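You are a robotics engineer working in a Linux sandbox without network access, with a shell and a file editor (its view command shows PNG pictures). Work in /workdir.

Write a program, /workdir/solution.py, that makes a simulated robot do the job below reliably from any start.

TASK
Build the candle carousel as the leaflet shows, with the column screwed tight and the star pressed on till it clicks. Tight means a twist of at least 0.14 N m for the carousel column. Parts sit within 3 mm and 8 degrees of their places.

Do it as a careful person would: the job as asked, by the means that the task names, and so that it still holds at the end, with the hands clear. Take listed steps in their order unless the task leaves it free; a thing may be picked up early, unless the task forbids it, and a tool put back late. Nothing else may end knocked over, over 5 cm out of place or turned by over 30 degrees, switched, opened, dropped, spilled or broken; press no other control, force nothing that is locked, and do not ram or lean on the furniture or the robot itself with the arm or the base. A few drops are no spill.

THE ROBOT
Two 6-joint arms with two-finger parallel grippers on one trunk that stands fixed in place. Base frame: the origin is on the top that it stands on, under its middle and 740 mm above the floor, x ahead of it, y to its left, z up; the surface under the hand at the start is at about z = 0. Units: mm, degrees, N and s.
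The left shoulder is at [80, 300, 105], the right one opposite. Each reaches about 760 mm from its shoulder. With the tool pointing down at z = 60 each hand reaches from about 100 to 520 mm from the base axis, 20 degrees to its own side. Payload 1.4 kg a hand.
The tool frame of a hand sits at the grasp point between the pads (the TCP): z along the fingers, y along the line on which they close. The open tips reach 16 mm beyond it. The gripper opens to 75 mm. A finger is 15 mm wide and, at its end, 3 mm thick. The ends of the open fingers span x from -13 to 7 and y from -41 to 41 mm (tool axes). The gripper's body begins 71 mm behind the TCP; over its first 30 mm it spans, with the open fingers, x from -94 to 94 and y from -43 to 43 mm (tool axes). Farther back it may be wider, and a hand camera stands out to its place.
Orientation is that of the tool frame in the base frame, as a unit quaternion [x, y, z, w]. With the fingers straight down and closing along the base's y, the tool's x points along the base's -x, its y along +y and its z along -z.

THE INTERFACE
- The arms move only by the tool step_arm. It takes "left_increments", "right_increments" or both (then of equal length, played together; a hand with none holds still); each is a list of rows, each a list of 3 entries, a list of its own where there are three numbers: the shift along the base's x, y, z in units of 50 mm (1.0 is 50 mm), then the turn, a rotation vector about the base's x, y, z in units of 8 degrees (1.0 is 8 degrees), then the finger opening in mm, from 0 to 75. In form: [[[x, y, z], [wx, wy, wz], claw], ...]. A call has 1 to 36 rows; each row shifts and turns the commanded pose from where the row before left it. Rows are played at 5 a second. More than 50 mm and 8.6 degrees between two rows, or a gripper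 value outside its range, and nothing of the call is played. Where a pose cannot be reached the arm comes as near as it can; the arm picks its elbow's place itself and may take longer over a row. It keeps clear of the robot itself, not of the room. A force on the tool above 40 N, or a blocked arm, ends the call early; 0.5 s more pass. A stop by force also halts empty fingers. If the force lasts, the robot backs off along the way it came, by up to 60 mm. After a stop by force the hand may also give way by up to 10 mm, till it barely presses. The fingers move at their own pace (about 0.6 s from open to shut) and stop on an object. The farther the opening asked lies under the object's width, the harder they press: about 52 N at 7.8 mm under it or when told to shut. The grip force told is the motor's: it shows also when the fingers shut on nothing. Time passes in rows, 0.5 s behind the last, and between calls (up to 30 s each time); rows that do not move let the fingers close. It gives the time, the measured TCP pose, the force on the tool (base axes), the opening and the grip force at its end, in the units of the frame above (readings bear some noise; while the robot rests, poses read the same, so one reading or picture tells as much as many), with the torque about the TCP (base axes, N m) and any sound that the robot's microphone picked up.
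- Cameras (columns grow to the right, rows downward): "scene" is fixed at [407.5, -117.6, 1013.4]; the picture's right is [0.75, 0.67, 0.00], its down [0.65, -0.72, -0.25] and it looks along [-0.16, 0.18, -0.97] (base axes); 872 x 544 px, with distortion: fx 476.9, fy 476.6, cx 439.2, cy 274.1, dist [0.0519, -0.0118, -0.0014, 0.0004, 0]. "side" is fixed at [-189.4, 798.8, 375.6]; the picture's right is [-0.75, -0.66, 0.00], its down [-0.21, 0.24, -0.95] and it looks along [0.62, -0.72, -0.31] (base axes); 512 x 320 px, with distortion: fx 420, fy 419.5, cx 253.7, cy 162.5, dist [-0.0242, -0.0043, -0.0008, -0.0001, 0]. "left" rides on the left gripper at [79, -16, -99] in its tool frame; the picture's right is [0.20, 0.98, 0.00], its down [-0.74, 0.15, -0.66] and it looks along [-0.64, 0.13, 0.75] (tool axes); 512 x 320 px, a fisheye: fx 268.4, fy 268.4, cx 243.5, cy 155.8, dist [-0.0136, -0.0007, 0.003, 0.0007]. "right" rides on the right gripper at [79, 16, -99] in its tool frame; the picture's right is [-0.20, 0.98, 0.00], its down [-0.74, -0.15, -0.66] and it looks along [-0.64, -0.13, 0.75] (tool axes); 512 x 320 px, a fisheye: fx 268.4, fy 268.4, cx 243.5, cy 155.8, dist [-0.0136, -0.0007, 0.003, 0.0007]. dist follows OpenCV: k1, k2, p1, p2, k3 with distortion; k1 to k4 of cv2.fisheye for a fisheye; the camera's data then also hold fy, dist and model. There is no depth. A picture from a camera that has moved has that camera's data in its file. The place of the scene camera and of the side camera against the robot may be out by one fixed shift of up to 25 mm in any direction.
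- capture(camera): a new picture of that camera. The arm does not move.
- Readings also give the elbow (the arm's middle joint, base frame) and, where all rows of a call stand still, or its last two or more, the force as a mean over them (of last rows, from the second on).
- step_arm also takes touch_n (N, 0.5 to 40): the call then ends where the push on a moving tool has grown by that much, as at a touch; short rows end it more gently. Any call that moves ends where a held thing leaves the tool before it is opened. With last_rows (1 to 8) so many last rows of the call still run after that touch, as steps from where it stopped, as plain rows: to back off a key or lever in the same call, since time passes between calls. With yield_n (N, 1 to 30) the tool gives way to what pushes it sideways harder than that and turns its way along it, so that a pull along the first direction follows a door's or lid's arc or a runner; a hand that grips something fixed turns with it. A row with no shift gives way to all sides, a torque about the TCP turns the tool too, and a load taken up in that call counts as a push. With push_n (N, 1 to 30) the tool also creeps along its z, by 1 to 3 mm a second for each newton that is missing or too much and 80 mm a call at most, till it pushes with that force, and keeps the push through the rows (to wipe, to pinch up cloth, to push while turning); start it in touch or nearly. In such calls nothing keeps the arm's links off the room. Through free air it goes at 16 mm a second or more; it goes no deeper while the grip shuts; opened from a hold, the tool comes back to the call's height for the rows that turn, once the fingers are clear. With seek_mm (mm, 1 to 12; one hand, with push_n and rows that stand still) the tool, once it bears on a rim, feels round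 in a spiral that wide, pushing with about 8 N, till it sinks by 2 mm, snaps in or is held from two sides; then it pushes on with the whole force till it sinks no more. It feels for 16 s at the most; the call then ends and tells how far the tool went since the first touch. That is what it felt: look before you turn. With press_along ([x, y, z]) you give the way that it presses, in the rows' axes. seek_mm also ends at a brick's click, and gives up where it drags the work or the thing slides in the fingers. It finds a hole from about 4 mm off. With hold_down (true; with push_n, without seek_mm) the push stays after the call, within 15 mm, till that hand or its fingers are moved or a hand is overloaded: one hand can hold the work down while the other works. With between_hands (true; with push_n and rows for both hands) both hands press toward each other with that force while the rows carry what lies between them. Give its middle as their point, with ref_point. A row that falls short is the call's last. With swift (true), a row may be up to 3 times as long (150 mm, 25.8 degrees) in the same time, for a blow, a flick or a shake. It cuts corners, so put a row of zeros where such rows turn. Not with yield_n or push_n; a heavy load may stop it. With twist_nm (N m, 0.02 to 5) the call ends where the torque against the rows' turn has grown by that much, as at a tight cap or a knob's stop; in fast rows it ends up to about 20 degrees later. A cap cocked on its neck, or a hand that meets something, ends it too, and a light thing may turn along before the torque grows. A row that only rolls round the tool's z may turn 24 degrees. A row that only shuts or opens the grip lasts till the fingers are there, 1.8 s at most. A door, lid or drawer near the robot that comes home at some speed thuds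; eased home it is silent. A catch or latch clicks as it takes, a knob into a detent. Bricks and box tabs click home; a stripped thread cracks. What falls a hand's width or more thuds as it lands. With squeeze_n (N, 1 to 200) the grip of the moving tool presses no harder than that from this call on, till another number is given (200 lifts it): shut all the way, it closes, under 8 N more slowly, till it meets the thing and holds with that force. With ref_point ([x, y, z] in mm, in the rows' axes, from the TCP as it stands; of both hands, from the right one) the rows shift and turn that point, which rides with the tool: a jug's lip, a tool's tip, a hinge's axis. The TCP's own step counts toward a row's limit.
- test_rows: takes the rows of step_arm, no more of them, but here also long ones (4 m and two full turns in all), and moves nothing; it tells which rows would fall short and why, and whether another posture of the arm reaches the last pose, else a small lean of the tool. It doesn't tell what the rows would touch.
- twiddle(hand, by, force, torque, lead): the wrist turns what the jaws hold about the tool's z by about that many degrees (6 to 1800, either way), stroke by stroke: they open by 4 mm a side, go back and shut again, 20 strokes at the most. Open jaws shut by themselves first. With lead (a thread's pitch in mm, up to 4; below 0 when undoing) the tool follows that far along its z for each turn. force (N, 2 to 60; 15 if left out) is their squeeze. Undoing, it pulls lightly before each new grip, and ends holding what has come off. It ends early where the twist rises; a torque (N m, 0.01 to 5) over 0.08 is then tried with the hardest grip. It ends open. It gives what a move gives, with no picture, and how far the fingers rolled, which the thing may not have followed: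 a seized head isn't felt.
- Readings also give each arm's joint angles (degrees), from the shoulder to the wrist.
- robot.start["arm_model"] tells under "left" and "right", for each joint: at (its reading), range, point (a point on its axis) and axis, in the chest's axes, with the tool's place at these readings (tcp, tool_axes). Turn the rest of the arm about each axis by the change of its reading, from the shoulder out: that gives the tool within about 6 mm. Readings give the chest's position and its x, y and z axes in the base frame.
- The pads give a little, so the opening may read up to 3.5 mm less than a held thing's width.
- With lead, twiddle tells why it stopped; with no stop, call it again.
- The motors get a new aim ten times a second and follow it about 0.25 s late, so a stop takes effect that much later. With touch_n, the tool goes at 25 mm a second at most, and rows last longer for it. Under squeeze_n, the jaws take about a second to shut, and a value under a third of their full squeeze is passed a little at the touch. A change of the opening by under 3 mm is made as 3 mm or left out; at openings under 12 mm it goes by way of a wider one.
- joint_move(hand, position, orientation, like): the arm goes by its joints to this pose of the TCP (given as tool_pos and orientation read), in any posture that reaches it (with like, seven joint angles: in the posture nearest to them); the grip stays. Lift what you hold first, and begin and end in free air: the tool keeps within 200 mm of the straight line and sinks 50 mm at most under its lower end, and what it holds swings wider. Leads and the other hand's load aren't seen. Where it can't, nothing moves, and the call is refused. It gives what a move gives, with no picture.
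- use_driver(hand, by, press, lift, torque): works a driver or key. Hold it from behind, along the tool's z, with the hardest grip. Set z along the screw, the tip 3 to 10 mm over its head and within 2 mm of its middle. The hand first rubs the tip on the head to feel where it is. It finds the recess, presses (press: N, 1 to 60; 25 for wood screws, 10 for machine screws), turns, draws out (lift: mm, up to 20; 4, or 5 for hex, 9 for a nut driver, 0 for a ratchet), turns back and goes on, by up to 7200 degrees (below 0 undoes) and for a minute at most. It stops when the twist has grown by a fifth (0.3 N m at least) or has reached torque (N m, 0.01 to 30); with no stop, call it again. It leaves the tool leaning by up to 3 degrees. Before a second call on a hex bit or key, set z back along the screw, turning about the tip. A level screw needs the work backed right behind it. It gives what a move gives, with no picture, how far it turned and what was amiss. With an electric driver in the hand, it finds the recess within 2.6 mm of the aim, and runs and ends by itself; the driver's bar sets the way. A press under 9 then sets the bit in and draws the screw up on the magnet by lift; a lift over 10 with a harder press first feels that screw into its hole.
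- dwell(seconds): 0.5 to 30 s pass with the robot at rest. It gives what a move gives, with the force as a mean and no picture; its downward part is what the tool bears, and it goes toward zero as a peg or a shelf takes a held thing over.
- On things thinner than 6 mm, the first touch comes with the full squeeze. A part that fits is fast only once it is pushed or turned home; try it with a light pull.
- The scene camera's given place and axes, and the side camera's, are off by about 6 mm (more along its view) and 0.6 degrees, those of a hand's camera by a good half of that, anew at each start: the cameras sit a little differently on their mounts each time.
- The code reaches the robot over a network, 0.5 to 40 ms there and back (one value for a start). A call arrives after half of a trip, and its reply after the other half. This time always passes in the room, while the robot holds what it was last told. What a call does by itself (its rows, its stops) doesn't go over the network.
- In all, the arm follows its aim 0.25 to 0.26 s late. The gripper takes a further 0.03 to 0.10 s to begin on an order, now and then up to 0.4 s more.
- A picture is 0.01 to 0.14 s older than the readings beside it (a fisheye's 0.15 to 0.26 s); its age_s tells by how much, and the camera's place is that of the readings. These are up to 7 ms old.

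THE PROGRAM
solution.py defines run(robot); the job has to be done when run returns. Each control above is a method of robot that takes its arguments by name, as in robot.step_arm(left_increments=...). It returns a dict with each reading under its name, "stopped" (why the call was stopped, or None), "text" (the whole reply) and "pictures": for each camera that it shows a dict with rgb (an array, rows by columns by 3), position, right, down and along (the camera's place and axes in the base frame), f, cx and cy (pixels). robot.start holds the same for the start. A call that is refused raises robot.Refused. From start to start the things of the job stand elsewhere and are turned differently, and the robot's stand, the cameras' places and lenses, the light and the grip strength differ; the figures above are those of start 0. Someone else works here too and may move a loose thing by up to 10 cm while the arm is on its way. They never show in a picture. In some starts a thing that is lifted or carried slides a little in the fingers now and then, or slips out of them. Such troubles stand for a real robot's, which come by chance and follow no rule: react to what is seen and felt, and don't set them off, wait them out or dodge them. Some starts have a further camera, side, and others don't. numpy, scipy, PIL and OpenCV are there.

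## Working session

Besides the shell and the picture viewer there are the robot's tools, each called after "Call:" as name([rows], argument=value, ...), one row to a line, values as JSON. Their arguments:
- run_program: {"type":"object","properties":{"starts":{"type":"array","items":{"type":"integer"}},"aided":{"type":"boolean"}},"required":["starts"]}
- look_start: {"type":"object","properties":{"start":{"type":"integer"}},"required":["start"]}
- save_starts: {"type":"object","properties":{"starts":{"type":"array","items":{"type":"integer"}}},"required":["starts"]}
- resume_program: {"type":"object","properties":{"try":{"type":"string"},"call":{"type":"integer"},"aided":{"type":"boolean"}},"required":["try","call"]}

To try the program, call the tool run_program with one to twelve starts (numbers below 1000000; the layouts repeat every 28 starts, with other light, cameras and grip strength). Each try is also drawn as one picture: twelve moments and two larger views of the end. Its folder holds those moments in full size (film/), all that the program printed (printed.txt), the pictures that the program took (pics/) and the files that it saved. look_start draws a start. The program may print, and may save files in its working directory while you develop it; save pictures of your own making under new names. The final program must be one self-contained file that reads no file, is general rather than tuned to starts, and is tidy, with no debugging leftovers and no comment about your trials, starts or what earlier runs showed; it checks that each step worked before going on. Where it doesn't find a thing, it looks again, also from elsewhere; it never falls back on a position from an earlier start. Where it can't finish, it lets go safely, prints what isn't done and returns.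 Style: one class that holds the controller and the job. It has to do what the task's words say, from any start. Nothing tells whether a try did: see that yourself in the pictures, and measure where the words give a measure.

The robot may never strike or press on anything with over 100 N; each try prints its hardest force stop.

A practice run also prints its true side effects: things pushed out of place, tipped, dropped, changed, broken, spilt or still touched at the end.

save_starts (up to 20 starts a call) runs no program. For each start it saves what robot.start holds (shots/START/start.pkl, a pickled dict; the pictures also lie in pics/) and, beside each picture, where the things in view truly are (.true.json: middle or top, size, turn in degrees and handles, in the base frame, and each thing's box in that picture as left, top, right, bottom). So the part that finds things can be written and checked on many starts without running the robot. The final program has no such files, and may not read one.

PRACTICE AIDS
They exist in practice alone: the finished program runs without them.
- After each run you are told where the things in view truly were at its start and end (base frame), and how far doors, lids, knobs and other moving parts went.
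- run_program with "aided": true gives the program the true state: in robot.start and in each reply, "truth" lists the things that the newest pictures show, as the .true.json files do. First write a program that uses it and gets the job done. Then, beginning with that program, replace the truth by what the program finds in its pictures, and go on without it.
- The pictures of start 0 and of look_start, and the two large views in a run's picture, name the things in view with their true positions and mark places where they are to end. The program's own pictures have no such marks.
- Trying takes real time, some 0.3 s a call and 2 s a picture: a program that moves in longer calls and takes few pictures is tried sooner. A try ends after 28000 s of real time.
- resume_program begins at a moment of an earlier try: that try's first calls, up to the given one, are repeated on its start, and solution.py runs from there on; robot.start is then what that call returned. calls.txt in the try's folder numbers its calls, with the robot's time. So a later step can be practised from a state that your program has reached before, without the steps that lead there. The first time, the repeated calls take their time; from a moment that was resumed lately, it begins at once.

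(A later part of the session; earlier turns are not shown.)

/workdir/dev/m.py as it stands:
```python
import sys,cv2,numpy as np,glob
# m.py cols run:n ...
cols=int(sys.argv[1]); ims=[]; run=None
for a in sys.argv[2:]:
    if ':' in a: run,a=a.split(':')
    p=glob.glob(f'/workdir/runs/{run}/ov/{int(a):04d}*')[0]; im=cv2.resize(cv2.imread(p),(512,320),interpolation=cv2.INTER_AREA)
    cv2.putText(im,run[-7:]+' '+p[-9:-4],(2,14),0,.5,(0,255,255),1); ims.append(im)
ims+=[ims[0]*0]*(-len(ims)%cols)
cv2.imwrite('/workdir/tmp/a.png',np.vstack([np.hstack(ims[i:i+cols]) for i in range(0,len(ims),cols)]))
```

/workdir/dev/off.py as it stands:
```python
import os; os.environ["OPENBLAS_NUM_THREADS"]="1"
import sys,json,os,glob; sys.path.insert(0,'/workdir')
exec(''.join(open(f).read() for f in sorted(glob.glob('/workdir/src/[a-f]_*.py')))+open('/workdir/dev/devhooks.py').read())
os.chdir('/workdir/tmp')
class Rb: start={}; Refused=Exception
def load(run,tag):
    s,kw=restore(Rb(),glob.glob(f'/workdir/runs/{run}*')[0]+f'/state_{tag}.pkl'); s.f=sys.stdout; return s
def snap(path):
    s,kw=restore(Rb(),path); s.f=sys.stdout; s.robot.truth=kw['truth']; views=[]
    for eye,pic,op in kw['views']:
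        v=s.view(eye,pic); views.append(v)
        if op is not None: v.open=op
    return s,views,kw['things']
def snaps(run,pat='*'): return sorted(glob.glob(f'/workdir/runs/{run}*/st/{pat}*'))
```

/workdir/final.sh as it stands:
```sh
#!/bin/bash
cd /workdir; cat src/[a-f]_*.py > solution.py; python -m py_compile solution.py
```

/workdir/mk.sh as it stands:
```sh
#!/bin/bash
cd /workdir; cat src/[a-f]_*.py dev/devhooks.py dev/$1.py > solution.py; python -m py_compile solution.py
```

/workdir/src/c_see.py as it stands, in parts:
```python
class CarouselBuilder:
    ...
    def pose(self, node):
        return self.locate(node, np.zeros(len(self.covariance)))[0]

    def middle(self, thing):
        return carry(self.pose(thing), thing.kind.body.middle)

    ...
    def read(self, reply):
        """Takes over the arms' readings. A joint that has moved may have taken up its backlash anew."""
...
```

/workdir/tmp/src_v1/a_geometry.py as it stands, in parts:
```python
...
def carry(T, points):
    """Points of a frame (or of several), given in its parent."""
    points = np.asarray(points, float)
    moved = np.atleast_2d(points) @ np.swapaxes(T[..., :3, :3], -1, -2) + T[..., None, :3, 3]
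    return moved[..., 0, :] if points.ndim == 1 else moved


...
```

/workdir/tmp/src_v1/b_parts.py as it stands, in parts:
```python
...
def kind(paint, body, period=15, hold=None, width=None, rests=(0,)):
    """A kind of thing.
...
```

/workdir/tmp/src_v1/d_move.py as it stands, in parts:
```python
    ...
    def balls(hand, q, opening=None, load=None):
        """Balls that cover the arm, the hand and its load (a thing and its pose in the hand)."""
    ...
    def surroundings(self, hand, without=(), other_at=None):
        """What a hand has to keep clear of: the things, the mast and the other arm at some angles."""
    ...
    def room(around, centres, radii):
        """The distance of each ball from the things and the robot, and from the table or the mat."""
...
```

Call:
run_program(starts=[1000,1001,1002,1003,1004,1005,1006,1007,1008,1009,1010,1011])

```text
start 1000: the program ran to its end; ended at 1566 s after 903 calls; force stops 0; side effects: none; picture: runs/045_start1000/film.png
truly, at the start (base frame, mm): carousel dish middle [328.0, 123.0, 21.0], turned 96.0 degrees; short red candle middle [245.0, 429.0, 51.0], turned -90.0 degrees; short red candle middle [245.0, 385.0, 51.0], turned -90.0 degrees; short red candle middle [245.0, 341.0, 51.0], turned -90.0 degrees; short red candle middle [245.0, 297.0, 51.0], turned -90.0 degrees; bell yoke middle [254.0, -84.0, 23.0], turned 136.0 degrees; chime bell middle [191.0, -192.0, 20.0], turned -104.0 degrees; chime bell middle [404.0, -265.0, 20.0], turned 131.0 degrees; carousel collar middle [325.0, 403.0, 19.0], turned -74.0 degrees; vane wheel middle [296.0, -260.0, 20.0], turned -178.0 degrees; carousel column middle [406.0, -32.0, 97.0], turned -90.0 degrees; top star middle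 [372.0, 378.0, 15.0], turned -147.0 degrees; candle rack middle [245.0, 363.0, 18.0], turned -90.0 degrees; carousel leaflet middle [588.0, 370.0, 133.0], turned -92.0 degrees; blue prep board middle [316.0, 113.0, 4.0], turned -90.0 degrees
truly, at the end (base frame, mm): carousel dish middle [328.0, 124.0, 21.0], turned 96.0 degrees; short red candle middle [280.0, 163.0, 54.0], turned -175.0 degrees; short red candle middle [289.0, 76.0, 54.0], turned 110.0 degrees; short red candle middle [367.0, 172.0, 54.0], turned -40.0 degrees; short red candle middle [376.0, 85.0, 54.0], turned -116.0 degrees; bell yoke middle [328.0, 124.0, 137.0], turned -174.0 degrees; chime bell middle [377.0, 129.0, 141.0], turned -80.0 degrees; chime bell middle [278.0, 118.0, 141.0], turned 179.0 degrees; carousel collar middle [329.0, 124.0, 153.0], turned -128.0 degrees; vane wheel middle [328.0, 124.0, 176.0], turned -129.0 degrees; carousel column middle [328.0, 124.0, 111.0], turned -52.0 degrees; top star middle [328.0, 124.0, 215.0], turned 7.0 degrees; candle rack middle [244.0, 362.0, 18.0], turned -89.0 degrees; blue prep board middle [316.0, 113.0, 4.0], turned -90.0 degrees; carousel leaflet middle [588.0, 370.0, 133.0], turned -92.0 degrees
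bell: the left hand was held up: stopped in row 11 (left hand): the held thing left the tool; the commanded pose is now the measured one
bell: something is in the way of the right hand
bell: no grip brings the bell to its place
The carousel is built.

start 1001: the program ran to its end; ended at 1298 s after 771 calls; force stops 0; side effects: none; picture: runs/045_start1001/film.png
truly, at the start (base frame, mm): carousel dish middle [340.0, 0.0, 21.0], turned -90.0 degrees; short red candle middle [270.0, 316.0, 51.0], turned -90.0 degrees; short red candle middle [270.0, 272.0, 51.0], turned -90.0 degrees; short red candle middle [270.0, 228.0, 51.0], turned -90.0 degrees; short red candle middle [270.0, 184.0, 51.0], turned -90.0 degrees; bell yoke middle [191.0, -237.0, 23.0], turned -87.0 degrees; chime bell middle [286.0, -238.0, 20.0], turned -139.0 degrees; chime bell middle [290.0, -408.0, 18.0], turned 18.0 degrees; carousel collar middle [388.0, 131.0, 19.0], turned -154.0 degrees; vane wheel middle [456.0, -324.0, 20.0], turned -106.0 degrees; carousel column middle [430.0, -145.0, 97.0], turned -90.0 degrees; top star middle [422.0, 172.0, 15.0], turned -166.0 degrees; candle rack middle [270.0, 250.0, 18.0], turned -90.0 degrees; carousel leaflet middle [592.0, 220.0, 133.0], turned -91.0 degrees; blue prep board middle [340.0, 0.0, 4.0], turned -90.0 degrees
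truly, at the end (base frame, mm): carousel dish middle [341.0, 0.0, 21.0], turned -90.0 degrees; short red candle middle [297.0, 44.0, 54.0], turned -103.0 degrees; short red candle middle [384.0, 43.0, 54.0], turned -45.0 degrees; short red candle middle [296.0, -44.0, 54.0], turned -105.0 degrees; short red candle middle [384.0, -44.0, 54.0], turned -86.0 degrees; bell yoke middle [341.0, -1.0, 137.0], turned -90.0 degrees; chime bell middle [341.0, 49.0, 141.0], turned -106.0 degrees; chime bell middle [340.0, -52.0, 141.0], turned 122.0 degrees; carousel collar middle [340.0, -1.0, 153.0], turned -179.0 degrees; vane wheel middle [341.0, 0.0, 176.0], turned -46.0 degrees; carousel column middle [341.0, 0.0, 111.0], turned -90.0 degrees; top star middle [341.0, 0.0, 215.0], turned 90.0 degrees; candle rack middle [269.0, 248.0, 18.0], turned -90.0 degrees; carousel leaflet middle [592.0, 220.0, 133.0], turned -91.0 degrees
The carousel is built.

start 1002: the program ran to its end; ended at 1206 s after 733 calls; force stops 0; side effects: none; picture: runs/045_start1002/film.png
truly, at the start (base frame, mm): carousel dish middle [340.0, 100.0, 21.0], turned -90.0 degrees; short red candle middle [270.0, 416.0, 51.0], turned -90.0 degrees; short red candle middle [270.0, 372.0, 51.0], turned -90.0 degrees; short red candle middle [270.0, 328.0, 51.0], turned -90.0 degrees; short red candle middle [270.0, 284.0, 51.0], turned -90.0 degrees; bell yoke middle [238.0, -126.0, 23.0], turned -70.0 degrees; chime bell middle [314.0, -270.0, 20.0], turned -112.0 degrees; chime bell middle [393.0, -279.0, 20.0], turned 138.0 degrees; carousel collar middle [375.0, 381.0, 19.0], turned 83.0 degrees; vane wheel middle [410.0, -170.0, 20.0], turned -90.0 degrees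; carousel column middle [430.0, -45.0, 97.0], turned -90.0 degrees; top star middle [451.0, 310.0, 15.0], turned 36.0 degrees; candle rack middle [270.0, 350.0, 18.0], turned -90.0 degrees; carousel leaflet middle [593.0, 324.0, 133.0], turned -89.0 degrees; blue prep board middle [340.0, 100.0, 4.0], turned -90.0 degrees; grey prep board middle [205.0, 100.0, -231.0], turned -90.0 degrees
truly, at the end (base frame, mm): carousel dish middle [340.0, 101.0, 21.0], turned -91.0 degrees; short red candle middle [297.0, 145.0, 54.0], turned -167.0 degrees; short red candle middle [296.0, 58.0, 54.0], turned 102.0 degrees; short red candle middle [385.0, 144.0, 54.0], turned -61.0 degrees; short red candle middle [383.0, 56.0, 54.0], turned -122.0 degrees; bell yoke middle [340.0, 101.0, 137.0], turned -91.0 degrees; chime bell middle [341.0, 152.0, 141.0], turned -83.0 degrees; chime bell middle [339.0, 51.0, 141.0], turned -164.0 degrees; carousel collar middle [341.0, 101.0, 153.0], turned 51.0 degrees; vane wheel middle [341.0, 101.0, 176.0], turned -90.0 degrees; carousel column middle [340.0, 101.0, 111.0], turned -77.0 degrees; top star middle [340.0, 101.0, 215.0], turned 88.0 degrees; candle rack middle [270.0, 350.0, 18.0], turned -90.0 degrees; blue prep board middle [340.0, 100.0, 4.0], turned -90.0 degrees; carousel leaflet middle [593.0, 324.0, 133.0], turned -89.0 degrees
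The carousel is built.

start 1003: the program ran to its end; ended at 1183 s after 710 calls; force stops 0; side effects: none; picture: runs/045_start1003/film.png
truly, at the start (base frame, mm): carousel dish middle [333.0, 0.0, 21.0], turned -90.0 degrees; short red candle middle [265.0, 316.0, 51.0], turned -90.0 degrees; short red candle middle [265.0, 272.0, 51.0], turned -90.0 degrees; short red candle middle [265.0, 228.0, 51.0], turned -90.0 degrees; short red candle middle [264.0, 184.0, 51.0], turned -90.0 degrees; bell yoke middle [221.0, -172.0, 23.0], turned 150.0 degrees; chime bell middle [298.0, -310.0, 20.0], turned 21.0 degrees; chime bell middle [234.0, -383.0, 20.0], turned -110.0 degrees; carousel collar middle [427.0, 356.0, 19.0], turned -135.0 degrees; vane wheel middle [469.0, -307.0, 20.0], turned 155.0 degrees; carousel column middle [423.0, -145.0, 97.0], turned -90.0 degrees; top star middle [414.0, 134.0, 15.0], turned 116.0 degrees; candle rack middle [265.0, 250.0, 18.0], turned -90.0 degrees; carousel leaflet middle [598.0, 174.0, 133.0], turned -92.0 degrees; blue prep board middle [333.0, 0.0, 4.0], turned -90.0 degrees
truly, at the end (base frame, mm): carousel dish middle [334.0, 0.0, 21.0], turned -91.0 degrees; short red candle middle [290.0, 44.0, 54.0], turned -166.0 degrees; short red candle middle [378.0, 43.0, 54.0], turned -44.0 degrees; short red candle middle [289.0, -44.0, 54.0], turned -122.0 degrees; short red candle middle [377.0, -44.0, 54.0], turned -91.0 degrees; bell yoke middle [334.0, 0.0, 137.0], turned 88.0 degrees; chime bell middle [335.0, 50.0, 141.0], turned 49.0 degrees; chime bell middle [333.0, -49.0, 141.0], turned 24.0 degrees; carousel collar middle [334.0, -1.0, 153.0], turned 149.0 degrees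; vane wheel middle [334.0, 0.0, 176.0], turned -136.0 degrees; carousel column middle [334.0, 0.0, 111.0], turned -91.0 degrees; top star middle [334.0, 0.0, 215.0], turned 90.0 degrees; candle rack middle [263.0, 248.0, 18.0], turned -89.0 degrees; carousel leaflet middle [598.0, 174.0, 133.0], turned -92.0 degrees
The carousel is built.

start 1004: the program ran to its end; ended at 1260 s after 751 calls; force stops 0; side effects: none; picture: runs/045_start1004/film.png
truly, at the start (base frame, mm): carousel dish middle [357.0, 120.0, 21.0], turned 70.0 degrees; short red candle middle [270.0, 416.0, 51.0], turned -90.0 degrees; short red candle middle [270.0, 372.0, 51.0], turned -90.0 degrees; short red candle middle [270.0, 328.0, 51.0], turned -90.0 degrees; short red candle middle [270.0, 284.0, 51.0], turned -90.0 degrees; bell yoke middle [194.0, -79.0, 23.0], turned -164.0 degrees; chime bell middle [240.0, -252.0, 20.0], turned 149.0 degrees; chime bell middle [367.0, -44.0, 20.0], turned 147.0 degrees; carousel collar middle [331.0, 314.0, 19.0], turned 52.0 degrees; vane wheel middle [367.0, -270.0, 20.0], turned 53.0 degrees; carousel column middle [430.0, -45.0, 97.0], turned -90.0 degrees; top star middle [403.0, 316.0, 15.0], turned -90.0 degrees; candle rack middle [270.0, 350.0, 18.0], turned -90.0 degrees; carousel leaflet middle [588.0, 300.0, 133.0], turned -90.0 degrees; blue prep board middle [340.0, 100.0, 4.0], turned -90.0 degrees
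truly, at the end (base frame, mm): carousel dish middle [358.0, 121.0, 21.0], turned 70.0 degrees; short red candle middle [331.0, 177.0, 54.0], turned -170.0 degrees; short red candle middle [301.0, 94.0, 54.0], turned -106.0 degrees; short red candle middle [413.0, 147.0, 54.0], turned -82.0 degrees; short red candle middle [384.0, 64.0, 54.0], turned -125.0 degrees; bell yoke middle [357.0, 120.0, 137.0], turned -110.0 degrees; chime bell middle [340.0, 73.0, 141.0], turned -156.0 degrees; chime bell middle [374.0, 167.0, 141.0], turned 176.0 degrees; carousel collar middle [358.0, 120.0, 153.0], turned -11.0 degrees; vane wheel middle [358.0, 121.0, 176.0], turned 71.0 degrees; carousel column middle [358.0, 121.0, 111.0], turned -64.0 degrees; top star middle [358.0, 121.0, 215.0], turned 69.0 degrees; candle rack middle [269.0, 350.0, 18.0], turned -90.0 degrees; blue prep board middle [340.0, 100.0, 4.0], turned -90.0 degrees; carousel leaflet middle [588.0, 300.0, 133.0], turned -90.0 degrees
The carousel is built.

start 1005: the program ran to its end; ended at 1477 s after 818 calls; force stops 0; side effects: none; picture: runs/045_start1005/film.png
truly, at the start (base frame, mm): carousel dish middle [290.0, 150.0, 21.0], turned -90.0 degrees; short red candle middle [220.0, 466.0, 51.0], turned -90.0 degrees; short red candle middle [220.0, 422.0, 51.0], turned -90.0 degrees; short red candle middle [220.0, 378.0, 51.0], turned -90.0 degrees; short red candle middle [220.0, 334.0, 51.0], turned -90.0 degrees; bell yoke middle [153.0, -6.0, 23.0], turned -169.0 degrees; chime bell middle [147.0, -226.0, 20.0], turned 93.0 degrees; chime bell middle [263.0, -224.0, 20.0], turned 89.0 degrees; carousel collar middle [381.0, 483.0, 19.0], turned -73.0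 degrees; vane wheel middle [434.0, -167.0, 20.0], turned -128.0 degrees; carousel column middle [380.0, 5.0, 97.0], turned -90.0 degrees; top star middle [305.0, 532.0, 15.0], turned -83.0 degrees; candle rack middle [220.0, 400.0, 18.0], turned -90.0 degrees; carousel leaflet middle [543.0, 354.0, 133.0], turned -90.0 degrees; blue prep board middle [290.0, 150.0, 4.0], turned -90.0 degrees
truly, at the end (base frame, mm): carousel dish middle [290.0, 150.0, 21.0], turned -91.0 degrees; short red candle middle [247.0, 195.0, 54.0], turned 177.0 degrees; short red candle middle [245.0, 107.0, 54.0], turned 166.0 degrees; short red candle middle [334.0, 193.0, 54.0], turned -167.0 degrees; short red candle middle [333.0, 105.0, 54.0], turned -107.0 degrees; bell yoke middle [290.0, 150.0, 137.0], turned -91.0 degrees; chime bell middle [288.0, 99.0, 141.0], turned -164.0 degrees; chime bell middle [291.0, 199.0, 141.0], turned 136.0 degrees; carousel collar middle [290.0, 150.0, 153.0], turned -135.0 degrees; vane wheel middle [290.0, 150.0, 176.0], turned -91.0 degrees; carousel column middle [290.0, 150.0, 111.0], turned -75.0 degrees; top star middle [290.0, 150.0, 215.0], turned 88.0 degrees; candle rack middle [219.0, 399.0, 18.0], turned -90.0 degrees; blue prep board middle [290.0, 150.0, 4.0], turned -90.0 degrees; carousel leaflet middle [543.0, 354.0, 133.0], turned -90.0 degrees
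The carousel is built.

start 1006: the program ran to its end; ended at 1252 s after 741 calls; force stops 0; side effects: none; picture: runs/045_start1006/film.png
truly, at the start (base frame, mm): carousel dish middle [313.0, 114.0, 21.0], turned -167.0 degrees; short red candle middle [256.0, 396.0, 51.0], turned -90.0 degrees; short red candle middle [256.0, 352.0, 51.0], turned -90.0 degrees; short red candle middle [256.0, 308.0, 51.0], turned -90.0 degrees; short red candle middle [256.0, 264.0, 51.0], turned -90.0 degrees; bell yoke middle [299.0, -284.0, 23.0], turned 103.0 degrees; chime bell middle [240.0, -298.0, 20.0], turned -76.0 degrees; chime bell middle [295.0, -62.0, 20.0], turned -70.0 degrees; carousel collar middle [358.0, 388.0, 19.0], turned -78.0 degrees; vane wheel middle [471.0, -227.0, 20.0], turned -113.0 degrees; carousel column middle [414.0, -65.0, 97.0], turned -90.0 degrees; top star middle [358.0, 476.0, 15.0], turned 85.0 degrees; candle rack middle [256.0, 330.0, 18.0], turned -90.0 degrees; carousel leaflet middle [588.0, 300.0, 133.0], turned -90.0 degrees; blue prep board middle [325.0, 80.0, 4.0], turned -90.0 degrees
truly, at the end (base frame, mm): carousel dish middle [313.0, 115.0, 21.0], turned -167.0 degrees; short red candle middle [261.0, 148.0, 54.0], turned -152.0 degrees; short red candle middle [346.0, 167.0, 54.0], turned -31.0 degrees; short red candle middle [280.0, 62.0, 54.0], turned -137.0 degrees; short red candle middle [365.0, 81.0, 54.0], turned -108.0 degrees; bell yoke middle [313.0, 115.0, 137.0], turned 103.0 degrees; chime bell middle [302.0, 164.0, 141.0], turned -34.0 degrees; chime bell middle [325.0, 67.0, 141.0], turned -73.0 degrees; carousel collar middle [314.0, 115.0, 153.0], turned -140.0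 degrees; vane wheel middle [313.0, 115.0, 176.0], turned -78.0 degrees; carousel column middle [313.0, 115.0, 111.0], turned -66.0 degrees; top star middle [313.0, 115.0, 215.0], turned 102.0 degrees; candle rack middle [256.0, 329.0, 18.0], turned -90.0 degrees; blue prep board middle [325.0, 80.0, 4.0], turned -90.0 degrees; carousel leaflet middle [588.0, 300.0, 133.0], turned -90.0 degrees
yoke: the yoke is not where it was
The carousel is built.

start 1007: the program ran to its end; ended at 1099 s after 658 calls; force stops 0; side effects: none; picture: runs/045_start1007/film.png
truly, at the start (base frame, mm): carousel dish middle [314.0, 33.0, 21.0], turned -64.0 degrees; short red candle middle [259.0, 327.0, 51.0], turned -90.0 degrees; short red candle middle [259.0, 283.0, 51.0], turned -90.0 degrees; short red candle middle [258.0, 239.0, 51.0], turned -90.0 degrees; short red candle middle [258.0, 195.0, 51.0], turned -90.0 degrees; bell yoke middle [249.0, -153.0, 23.0], turned 149.0 degrees; chime bell middle [347.0, -186.0, 20.0], turned -82.0 degrees; chime bell middle [341.0, -306.0, 20.0], turned -150.0 degrees; carousel collar middle [363.0, 288.0, 19.0], turned -101.0 degrees; vane wheel middle [459.0, -250.0, 20.0], turned 164.0 degrees; carousel column middle [415.0, -136.0, 97.0], turned -90.0 degrees; top star middle [448.0, 299.0, 15.0], turned -105.0 degrees; candle rack middle [259.0, 261.0, 18.0], turned -90.0 degrees; carousel leaflet middle [588.0, 200.0, 133.0], turned -90.0 degrees; blue prep board middle [326.0, 10.0, 4.0], turned -90.0 degrees
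truly, at the end (base frame, mm): carousel dish middle [314.0, 33.0, 21.0], turned -64.0 degrees; short red candle middle [256.0, 53.0, 54.0], turned -155.0 degrees; short red candle middle [335.0, 91.0, 54.0], turned -17.0 degrees; short red candle middle [294.0, -26.0, 54.0], turned -112.0 degrees; short red candle middle [373.0, 12.0, 54.0], turned -80.0 degrees; bell yoke middle [315.0, 32.0, 137.0], turned -156.0 degrees; chime bell middle [360.0, 53.0, 141.0], turned -72.0 degrees; chime bell middle [269.0, 12.0, 141.0], turned -97.0 degrees; carousel collar middle [315.0, 32.0, 153.0], turned -134.0 degrees; vane wheel middle [314.0, 33.0, 176.0], turned -154.0 degrees; carousel column middle [314.0, 33.0, 111.0], turned -94.0 degrees; top star middle [439.0, 298.0, 15.0], turned -104.0 degrees; candle rack middle [257.0, 259.0, 18.0], turned -90.0 degrees; carousel leaflet middle [600.0, 199.0, 133.0], turned -92.0 degrees
star: no place to put the star down
star: the star sits badly in the left hand
star: no place to put the star down
star: the star sits badly in the left hand
star: no place to put the star down
star: the star sits badly in the left hand
star: no place to put the star down
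star: the star sits badly in the left hand
star: no place to put the star down
Stopped: the star can't be mounted
Not done: the star is not mounted

start 1008: the program ran to its end; ended at 1275 s after 761 calls; force stops 0; side effects: none; picture: runs/045_start1008/film.png
truly, at the start (base frame, mm): carousel dish middle [316.0, 99.0, 21.0], turned -78.0 degrees; short red candle middle [270.0, 416.0, 51.0], turned -90.0 degrees; short red candle middle [270.0, 372.0, 51.0], turned -90.0 degrees; short red candle middle [270.0, 328.0, 51.0], turned -90.0 degrees; short red candle middle [270.0, 284.0, 51.0], turned -90.0 degrees; bell yoke middle [259.0, -118.0, 23.0], turned -17.0 degrees; chime bell middle [216.0, -197.0, 20.0], turned 78.0 degrees; chime bell middle [374.0, -283.0, 20.0], turned -86.0 degrees; carousel collar middle [379.0, 306.0, 19.0], turned 54.0 degrees; vane wheel middle [496.0, -212.0, 19.0], turned 115.0 degrees; carousel column middle [430.0, -45.0, 97.0], turned -90.0 degrees; top star middle [328.0, 465.0, 15.0], turned -45.0 degrees; candle rack middle [270.0, 350.0, 18.0], turned -90.0 degrees; carousel leaflet middle [600.0, 301.0, 133.0], turned -89.0 degrees; blue prep board middle [340.0, 100.0, 4.0], turned -90.0 degrees
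truly, at the end (base frame, mm): carousel dish middle [313.0, 3.0, 21.0], turned -80.0 degrees; short red candle middle [262.0, 38.0, 54.0], turned 175.0 degrees; short red candle middle [348.0, 54.0, 54.0], turned -171.0 degrees; short red candle middle [278.0, -48.0, 54.0], turned -139.0 degrees; short red candle middle [365.0, -32.0, 54.0], turned -110.0 degrees; bell yoke middle [313.0, 3.0, 137.0], turned -78.0 degrees; chime bell middle [303.0, 53.0, 141.0], turned 104.0 degrees; chime bell middle [323.0, -46.0, 141.0], turned -30.0 degrees; carousel collar middle [314.0, 3.0, 153.0], turned 4.0 degrees; vane wheel middle [314.0, 3.0, 176.0], turned 144.0 degrees; carousel column middle [313.0, 3.0, 111.0], turned -93.0 degrees; top star middle [313.0, 3.0, 215.0], turned 100.0 degrees; candle rack middle [270.0, 349.0, 18.0], turned -90.0 degrees; blue prep board middle [340.0, 100.0, 4.0], turned -90.0 degrees; carousel leaflet middle [600.0, 301.0, 133.0], turned -89.0 degrees
The carousel is built.

start 1009: the program ran to its end; ended at 1300 s after 773 calls; force stops 0; side effects: none; picture: runs/045_start1009/film.png
truly, at the start (base frame, mm): carousel dish middle [364.0, 8.0, 21.0], turned 90.0 degrees; short red candle middle [270.0, 316.0, 51.0], turned -90.0 degrees; short red candle middle [270.0, 272.0, 51.0], turned -90.0 degrees; short red candle middle [270.0, 228.0, 51.0], turned -90.0 degrees; short red candle middle [270.0, 184.0, 51.0], turned -90.0 degrees; bell yoke middle [261.0, -268.0, 23.0], turned -134.0 degrees; chime bell middle [179.0, -383.0, 17.0], turned -129.0 degrees; chime bell middle [339.0, -148.0, 20.0], turned -2.0 degrees; carousel collar middle [414.0, 153.0, 19.0], turned 8.0 degrees; vane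 wheel middle [466.0, -281.0, 20.0], turned 55.0 degrees; carousel column middle [430.0, -145.0, 97.0], turned -90.0 degrees; top star middle [418.0, 236.0, 15.0], turned 132.0 degrees; candle rack middle [270.0, 250.0, 18.0], turned -90.0 degrees; carousel leaflet middle [588.0, 200.0, 133.0], turned -90.0 degrees; blue prep board middle [340.0, 0.0, 4.0], turned -90.0 degrees
truly, at the end (base frame, mm): carousel dish middle [364.0, 8.0, 21.0], turned 90.0 degrees; short red candle middle [320.0, 52.0, 54.0], turned -166.0 degrees; short red candle middle [320.0, -36.0, 54.0], turned -120.0 degrees; short red candle middle [408.0, 52.0, 54.0], turned -46.0 degrees; short red candle middle [408.0, -36.0, 54.0], turned -106.0 degrees; bell yoke middle [365.0, 8.0, 137.0], turned -88.0 degrees; chime bell middle [366.0, -42.0, 141.0], turned 157.0 degrees; chime bell middle [363.0, 57.0, 141.0], turned 28.0 degrees; carousel collar middle [365.0, 8.0, 153.0], turned 9.0 degrees; vane wheel middle [364.0, 9.0, 176.0], turned 91.0 degrees; carousel column middle [364.0, 8.0, 111.0], turned -88.0 degrees; top star middle [364.0, 8.0, 215.0], turned 90.0 degrees; candle rack middle [268.0, 248.0, 18.0], turned -90.0 degrees; carousel leaflet middle [588.0, 200.0, 133.0], turned -90.0 degrees
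The carousel is built.

start 1010: the program ran to its end; ended at 1229 s after 732 calls; force stops 0; side effects: none; picture: runs/045_start1010/film.png
truly, at the start (base frame, mm): carousel dish middle [340.0, 100.0, 21.0], turned -90.0 degrees; short red candle middle [270.0, 416.0, 51.0], turned -90.0 degrees; short red candle middle [270.0, 372.0, 51.0], turned -90.0 degrees; short red candle middle [270.0, 328.0, 51.0], turned -90.0 degrees; short red candle middle [270.0, 284.0, 51.0], turned -90.0 degrees; bell yoke middle [184.0, -68.0, 22.0], turned -179.0 degrees; chime bell middle [333.0, -296.0, 20.0], turned 54.0 degrees; chime bell middle [252.0, -117.0, 20.0], turned 7.0 degrees; carousel collar middle [386.0, 345.0, 19.0], turned 177.0 degrees; vane wheel middle [448.0, -166.0, 20.0], turned -171.0 degrees; carousel column middle [430.0, -45.0, 97.0], turned -90.0 degrees; top star middle [355.0, 269.0, 15.0], turned 150.0 degrees; candle rack middle [270.0, 350.0, 18.0], turned -90.0 degrees; carousel leaflet middle [598.0, 306.0, 133.0], turned -91.0 degrees; blue prep board middle [340.0, 100.0, 4.0], turned -90.0 degrees
truly, at the end (base frame, mm): carousel dish middle [367.0, 54.0, 21.0], turned -91.0 degrees; short red candle middle [324.0, 99.0, 54.0], turned 175.0 degrees; short red candle middle [322.0, 12.0, 54.0], turned 106.0 degrees; short red candle middle [412.0, 97.0, 54.0], turned -44.0 degrees; short red candle middle [410.0, 10.0, 54.0], turned -122.0 degrees; bell yoke middle [367.0, 54.0, 137.0], turned -91.0 degrees; chime bell middle [366.0, 3.0, 141.0], turned 93.0 degrees; chime bell middle [368.0, 103.0, 141.0], turned 40.0 degrees; carousel collar middle [367.0, 54.0, 153.0], turned 130.0 degrees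; vane wheel middle [368.0, 54.0, 176.0], turned -136.0 degrees; carousel column middle [367.0, 54.0, 111.0], turned -75.0 degrees; top star middle [367.0, 54.0, 215.0], turned 88.0 degrees; candle rack middle [269.0, 349.0, 18.0], turned -91.0 degrees; blue prep board middle [340.0, 100.0, 4.0], turned -90.0 degrees; carousel leaflet middle [598.0, 306.0, 133.0], turned -91.0 degrees
The carousel is built.

start 1011: the program ran to its end; ended at 1628 s after 923 calls; force stops 0; side effects: none; picture: runs/045_start1011/film.png
truly, at the start (base frame, mm): carousel dish middle [282.0, -65.0, 21.0], turned -118.0 degrees; short red candle middle [220.0, 216.0, 51.0], turned -90.0 degrees; short red candle middle [220.0, 172.0, 51.0], turned -90.0 degrees; short red candle middle [220.0, 128.0, 51.0], turned -90.0 degrees; short red candle middle [220.0, 84.0, 51.0], turned -90.0 degrees; bell yoke middle [128.0, -243.0, 18.0], turned 94.0 degrees; chime bell middle [145.0, -479.0, 20.0], turned 69.0 degrees; chime bell middle [180.0, -336.0, 20.0], turned -88.0 degrees; carousel collar middle [406.0, 199.0, 19.0], turned -80.0 degrees; vane wheel middle [398.0, -380.0, 20.0], turned -42.0 degrees; carousel column middle [380.0, -245.0, 97.0], turned -90.0 degrees; top star middle [387.0, 252.0, 15.0], turned -39.0 degrees; carousel leaflet middle [545.0, 117.0, 133.0], turned -90.0 degrees; candle rack middle [220.0, 150.0, 18.0], turned -90.0 degrees; blue prep board middle [290.0, -100.0, 4.0], turned -90.0 degrees
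truly, at the end (base frame, mm): carousel dish middle [283.0, -65.0, 21.0], turned -119.0 degrees; short red candle middle [266.0, -6.0, 54.0], turned -166.0 degrees; short red candle middle [223.0, -83.0, 54.0], turned -136.0 degrees; short red candle middle [342.0, -48.0, 54.0], turned -101.0 degrees; short red candle middle [300.0, -124.0, 54.0], turned -116.0 degrees; bell yoke middle [283.0, -66.0, 137.0], turned 153.0 degrees; chime bell middle [328.0, -89.0, 141.0], turned -141.0 degrees; chime bell middle [239.0, -43.0, 141.0], turned -57.0 degrees; carousel collar middle [283.0, -65.0, 153.0], turned -107.0 degrees; vane wheel middle [283.0, -65.0, 176.0], turned 16.0 degrees; carousel column middle [283.0, -65.0, 111.0], turned -84.0 degrees; top star middle [283.0, -65.0, 215.0], turned -28.0 degrees; candle rack middle [220.0, 149.0, 18.0], turned -90.0 degrees; blue prep board middle [290.0, -100.0, 4.0], turned -90.0 degrees; carousel leaflet middle [545.0, 117.0, 133.0], turned -90.0 degrees
yoke: something is in the way of the left hand
yoke: the yoke has turned in the left hand
yoke: no place to put the yoke down
star: no grip brings the star to its place
The carousel is built.
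```

```bash
cd /workdir
tail -25 runs/045_start1007/calls.txt | tr '\n' ';'; ls runs/045_start1007/film runs/045_start1007/pics | tail -32 | tr '\n' ' '
```

```text
634 1057.7 s step_arm;635 1058.4 s joint_move;636 1058.4 s capture;637 1065.6 s step_arm;638 1068.0 s step_arm;639 1068.7 s joint_move;640 1068.7 s capture;641 1071.3 s step_arm;642 1071.3 s capture;643 1073.5 s step_arm;644 1075.1 s step_arm;645 1076.6 s step_arm;646 1078.2 s step_arm;647 1079.8 s step_arm;648 1081.3 s step_arm;649 1081.3 s capture;650 1083.9 s step_arm;651 1086.5 s step_arm;652 1086.5 s capture;653 1089.0 s step_arm;654 1090.4 s step_arm;655 1092.7 s step_arm;656 1097.3 s step_arm;657 1098.0 s joint_move;658 1099.0 s step_arm;661_right.json 661_right.png 665_left.json 665_left.png 666_right.json 666_right.png 669_left.json 669_left.png 670_right.json 670_right.png 672_left.json 672_left.png 673_right.json 673_right.png 675_left.json 675_left.png 676_right.json 676_right.png 679_left.json 679_left.png 680_right.json 680_right.png 686_left.json 686_left.png 691_left.json 691_left.png 693_left.json 693_left.png 700_left.json 700_left.png 703_left.json 703_left.png 
```

View /workdir/runs/045_start1007/film.png

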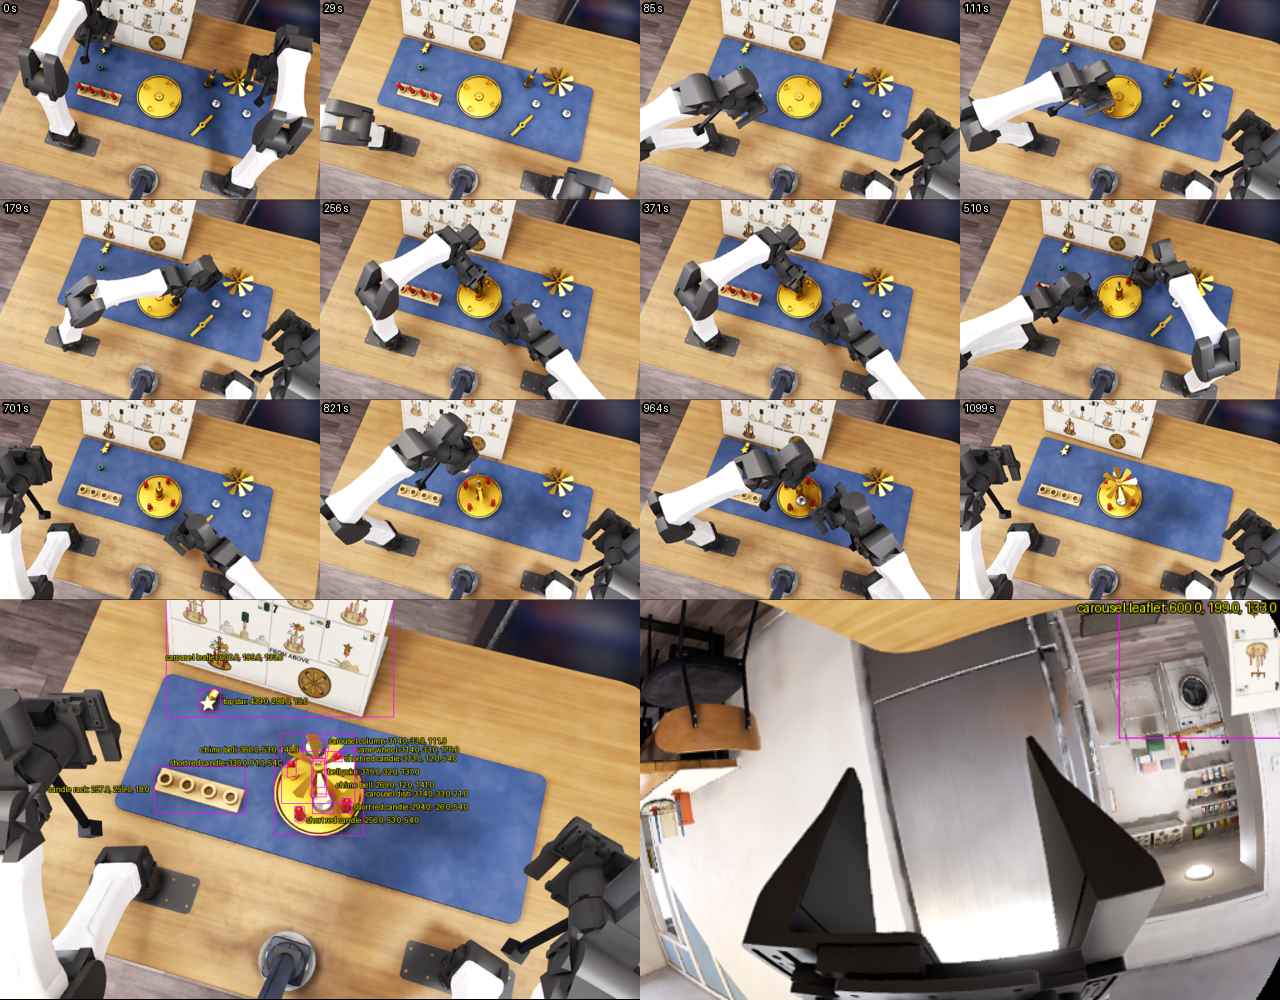

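```bash
cd /workdir && ./mk.sh t_all
```

```text
(no output)
```

Call:
run_program(starts=[1007], aided=true)

```text
start 1007: the program ran to its end; ended at 1274 s after 775 calls; force stops 0; side effects: none; picture: runs/046_start1007/film.png
truly, at the start (base frame, mm): carousel dish middle [314.0, 33.0, 21.0], turned -64.0 degrees; short red candle middle [259.0, 327.0, 51.0], turned -90.0 degrees; short red candle middle [259.0, 283.0, 51.0], turned -90.0 degrees; short red candle middle [258.0, 239.0, 51.0], turned -90.0 degrees; short red candle middle [258.0, 195.0, 51.0], turned -90.0 degrees; bell yoke middle [249.0, -153.0, 23.0], turned 149.0 degrees; chime bell middle [347.0, -186.0, 20.0], turned -82.0 degrees; chime bell middle [341.0, -306.0, 20.0], turned -150.0 degrees; carousel collar middle [363.0, 288.0, 19.0], turned -101.0 degrees; vane wheel middle [459.0, -250.0, 20.0], turned 164.0 degrees; carousel column middle [415.0, -136.0, 97.0], turned -90.0 degrees; top star middle [448.0, 299.0, 15.0], turned -105.0 degrees; candle rack middle [259.0, 261.0, 18.0], turned -90.0 degrees; carousel leaflet middle [588.0, 200.0, 133.0], turned -90.0 degrees; blue prep board middle [326.0, 10.0, 4.0], turned -90.0 degrees
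truly, at the end (base frame, mm): carousel dish middle [378.0, 55.0, 21.0], turned -63.0 degrees; short red candle middle [319.0, 75.0, 54.0], turned -155.0 degrees; short red candle middle [397.0, 114.0, 54.0], turned -124.0 degrees; short red candle middle [358.0, -4.0, 54.0], turned -125.0 degrees; short red candle middle [437.0, 35.0, 54.0], turned -79.0 degrees; bell yoke middle [379.0, 55.0, 137.0], turned -151.0 degrees; chime bell middle [335.0, 31.0, 141.0], turned -75.0 degrees; chime bell middle [423.0, 79.0, 141.0], turned -140.0 degrees; carousel collar middle [379.0, 55.0, 153.0], turned -135.0 degrees; vane wheel middle [378.0, 56.0, 176.0], turned -154.0 degrees; carousel column middle [378.0, 55.0, 111.0], turned -80.0 degrees; top star middle [378.0, 55.0, 215.0], turned 26.0 degrees; candle rack middle [258.0, 260.0, 18.0], turned -91.0 degrees
The carousel is built.
```

```bash
cd /workdir && ./final.sh && grep -n "hunt leaflet" runs/046_start1007/log.txt; sed -n '/CHECKPOINT star_0/,$p' runs/046_start1007/log.txt | head -60 | cut -c1-200
```

```text
7:  31    11   hunt leaflet scene True [0.89 0.89 0.89 0.89 0.89] [572. 204. 132.] yaw -89 tilt 0 TRUE ([588.0, 200.0, 133.0], -90.0, 0)
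 652   131  CHECKPOINT star_0 call 652
 652   131  > mount star
 652   131   > find star
 658   131    look mat:0.76/112 sur 1
 658   133    hunt star left True [0.61 0.27 0.59 0.36 0.41] [450. 296.  15.] yaw -105 tilt 98 TRUE ([448.0, 299.0, 15.0], -105.0, 100)
 658   136   plan star left tilt -90 stop (array([381., 262.,  18.]), array([ 0. ,  1. , -0.2]))
 658   136   > pick left hand star
 662   136    recover star True [0.73 0.73 0.71 0.7 ] 169 moved [0.1 0.5 1.5] [ 0.5  1.1 -0.2]
 662   136    look star:0.73/169 sur 1
 664   136    look star:0.59/190 sur 2
 673   136    trim [-0.9 -0.9 -7.3 -0.1  0.4 -0.1] -> [ 0.7  0.1  1.8  0.1 -0.7  0. ] 8
 674   137    look star:0.52/214 sur 1
 675   137    grip star gap 17.2 pad in part [ 0.  -4.5  3.2]
 675   137   > lift left hand
 677   137    look star:0.50/189 sur 1
 677   137   > put_down left hand
 680   137    look star:0.53/191 candle 3:0.27/6 column:0.27/8 sur 1
 682   137    > release left hand
 685   137    look star:0.61/169 sur 1
 685   138   plan star left tilt 82 stop None
 685   138   > pick left hand star
 690   139    recover star True [0.6  0.6  0.59 0.56] 155 moved [ 0.3 -0.2 -0.8] [-1.6  0.2  1.6]
 690   139    look star:0.60/156 sur 2
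 692   139    look star:0.54/183 sur 3
 694   139    trim [-0.9 -0.7 -3.4 -0.   0.1  0.1] -> [-0.2 -0.4 -0.6  0.1 -0.2  0.1] 1
 695   139    look star:0.57/204 sur 2
 696   139    grip star gap 17.5 pad in part [0.  0.3 1.5]
 696   139   > lift left hand
 698   139    look star:0.52/87 sur 3
 698   139   > come_over left hand
 701   139    look star:0.63/87 sur 0
 705   140    look dish:0.57/91 column:0.61/42 star:0.62/121 bell 2:0.37/8 sur 2
 707   140   > enter left hand
 709   140    recover star True [0.68 0.69 0.68 0.69] 174 moved [-0.1 -0.3  0.1] [1.5 0.1 0.5]
 709   141    look column:0.63/63 star:0.69/169 collar:0.39/18 sur 3
 709   141    offset [ 0.2 -0.2 15.1] rot [2.2 0.6 0.8] F None [('star', [379.0, 54.0, 233.0], 27.0, 3)]
 711   141    trim [-1.9  0.4 -1.1 -1.5 -1.8 -0.3] -> [ 0.   0.9 -0.7 -0.6 -0.1 -0. ] 2
 713   141    look column:0.57/47 star:0.67/172 sur 4
 713   141    offset [-3.2  0.1 14.1] rot [ 0.1 -0.9  0.1] F None [('star', [375.0, 53.0, 232.0], 27.0, 1)]
 714   141    trim [ 1.2  2.5 -0.7 -0.6 -0.1 -0. ] -> [-0.7  0.5 -0.  -0.8 -0.3 -0.3] 1
 716   141    look column:0.71/41 star:0.67/170 sur 2
 716   141    offset [-0.7  0.6 12.3] rot [ 0.4 -0.8  1. ] F None [('star', [377.0, 55.0, 231.0], 27.0, 1)]
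 716   141    trim [-0.9  0.1  0.1 -0.8 -0.3 -0.4] ->  0
 720   142    look column:0.49/23 star:0.63/136 collar:0.25/34 sur 5
 720   142    offset [-1.  -0.3  0.2] rot [ 3.2 -0.1  0.5] F None [('star', [379.0, 53.0, 219.0], 27.0, 5)]
 720   142   > lower left hand
 723   142    look column:0.51/22 star:0.66/109 sur 3
 723   142    offset [-0.9 -0.3  0.6] rot [ 0.3 -0.6 -0.2] F None [('star', [378.0, 55.0, 219.0], 27.0, 1)]
 723   142   > release left hand column
 727   142   look column:0.51/22 star:0.63/222 sur 3
 727   142   offset [-0.6  0.2 -1.6] rot [ 0.4 -0.2 -1.1] F  [('star', [378.0, 55.0, 216.0], 26.0, 0)]
 727   142  > mount star
 727   142   > find star
 733   143    look star:0.68/117 dish:0.24/14 sur 2
 733   143   plan star right tilt 50 stop None
 733   143   > pick right hand star
 739   144    recover star True [0.63 0.64 0.62 0.62] 144 moved [-0.  -0.1 -0. ] [ 0.5 -0.6 -3.8]
 739   144    look star:0.62/144 sur 0
 741   144    look star:0.54/170 sur 1
 743   144    trim [ 1.5  0.5 -1.  -0.  -0.1 -0. ] -> [-0.5 -0.3 -0.8 -0.1  0.2  0.2] 1
```

```bash
cd /workdir && cat > tmp/lf.py <<'EOF'
exec(open('/workdir/dev/off.py').read())
s,views,things=snap(snaps('046_start1007','0674*observe')[0]); hand=s.left
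print('leaflet believed',s.middle(s.leaflet).round(1),'mat',s.middle(s.mat).round(1),'star',s.middle(s.star).round(1),'dish',s.middle(s.dish).round(1))
print([ (t['name'],t['centre'],t['yaw'],t.get('size')) for t in s.robot.truth if 'leaf' in t['name'] or 'star' in t['name'] or 'blue' in t['name']])
around=s.surroundings(hand,[s.star]); c,r=s.balls(hand,hand.q)
th,gr=s.room(around,c,r); k=np.argsort(th)[:5]; print(hand.q.round(),s.pose(hand).round(2)); print([(int(i),c[i].round().tolist(),r[i],th[i].round(1)) for i in k], len(r))
for t in s.things:
    d=cKDTree(carry(s.pose(t),t.kind.body.skin)).query(c)[0]-r
    if d.min()<40: print(t.name,d.min().round(1),c[d.argmin()].round())
print('ground',gr.min())
EOF
python tmp/lf.py; grep -n "^66[3-9]\|^67[0-4]" runs/046_start1007/moves.txt | cut -c1-130; python dev/m.py 2 046_start1007:658 662 664 674
```

```text
leaflet believed [570.5 195.6 132.4] mat [323.4   8.3   7.2] star [449.5 295.9  15.1] dish [376.   52.8  20.9]
[('top star', [448.0, 299.0, 15.0], -105.0, [34.0, 18.0, 49.0]), ('carousel leaflet', [602.0, 200.0, 133.0], -92.0, [420.0, 193.0, 265.0]), ('blue prep board', [327.0, 10.0, 4.0], -91.0, [800.0, 300.0, 8.0])]
[  2.  37.  77.  61.  88. -13.] [[ -0.96   0.25   0.12 468.55]
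 [  0.25   0.97  -0.05 290.53]
 [ -0.13  -0.01  -0.99  28.12]
 [  0.     0.     0.     1.  ]]
[(1, [479.0, 307.0, 16.0], np.float64(3.8), np.float64(18.3)), (3, [484.0, 307.0, 26.0], np.float64(5.5), np.float64(22.6)), (0, [472.0, 309.0, 15.0], np.float64(3.8), np.float64(22.9)), (27, [469.0, 270.0, 16.0], np.float64(3.8), np.float64(25.9)), (2, [473.0, 310.0, 25.0], np.float64(5.5), np.float64(27.3))] 87
mat 5.0 [479. 307.  16.]
leaflet 18.3 [479. 307.  16.]
star 6.2 [479. 307.  16.]
ground 3.9520932773802366
258:663 l 6 want [-0.11  0.97  5.72 -6.97 -0.32  1.38] miss [ 0.02 -0.05 -0.59  0.3   0.11 -0.08] b [-0.02 -0.22  0.09  0.13  0.07
259:665 l 5 want [ 0.01  0.66  2.58 -3.09 -0.33 -0.13] miss [-0.05 -0.57 -0.33  0.03  0.25  0.12] b [-0.02 -0.24 -0.16  0.28  0.12
260:666 l 2 want [ 0.    1.15  0.    0.   -0.41 -0.32] miss [-0.03 -0.65 -0.53  0.37  0.3   0.22] b [-0.04 -0.44 -0.26  0.29  0.21
261:667 l 2 want [ 0.    0.99  0.    0.   -0.33  0.  ] miss [ 0.11 -0.96 -0.02 -0.03  0.3   0.11] b [-0.05 -0.62 -0.47  0.43  0.29
262:668 l 2 want [0.   0.98 0.   0.   0.   0.  ] miss [-0.14 -0.82 -0.02  0.1  -0.03  0.09] b [-0.   -0.86 -0.48  0.42  0.37  0.1 
263:669 l 2 want [ 0.    0.82  0.    0.   -0.33 -0.32] miss [ 0.03 -0.72 -0.14  0.14  0.29  0.13] b [-0.06 -1.08 -0.49  0.46  0.35
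264:670 l 2 want [ 0.    0.81  0.    0.   -0.32 -0.32] miss [ 0.02  0.31 -0.22  0.21  0.14 -0.2 ] b [-0.05 -1.24 -0.55  0.51  0.44
265:671 l 2 want [0.   0.   0.   0.   0.   0.44] miss [ 0.    0.02  0.02 -0.02  0.   -0.06] b [-0.04 -1.17 -0.64  0.59  0.51  0.12
266:672 l 2 want [ 0.    0.   -0.32  0.32  0.    0.  ] miss [-0.05  0.23  0.01  0.14 -0.11  0.02] b [-0.04 -1.16 -0.63  0.58  0.51
267:673 l 2 want [ 0.   -0.32  0.    0.    0.    0.  ] miss [ 0.08  0.35  0.06 -0.08  0.11  0.02] b [-0.06 -1.07 -0.63  0.64  0.47
```

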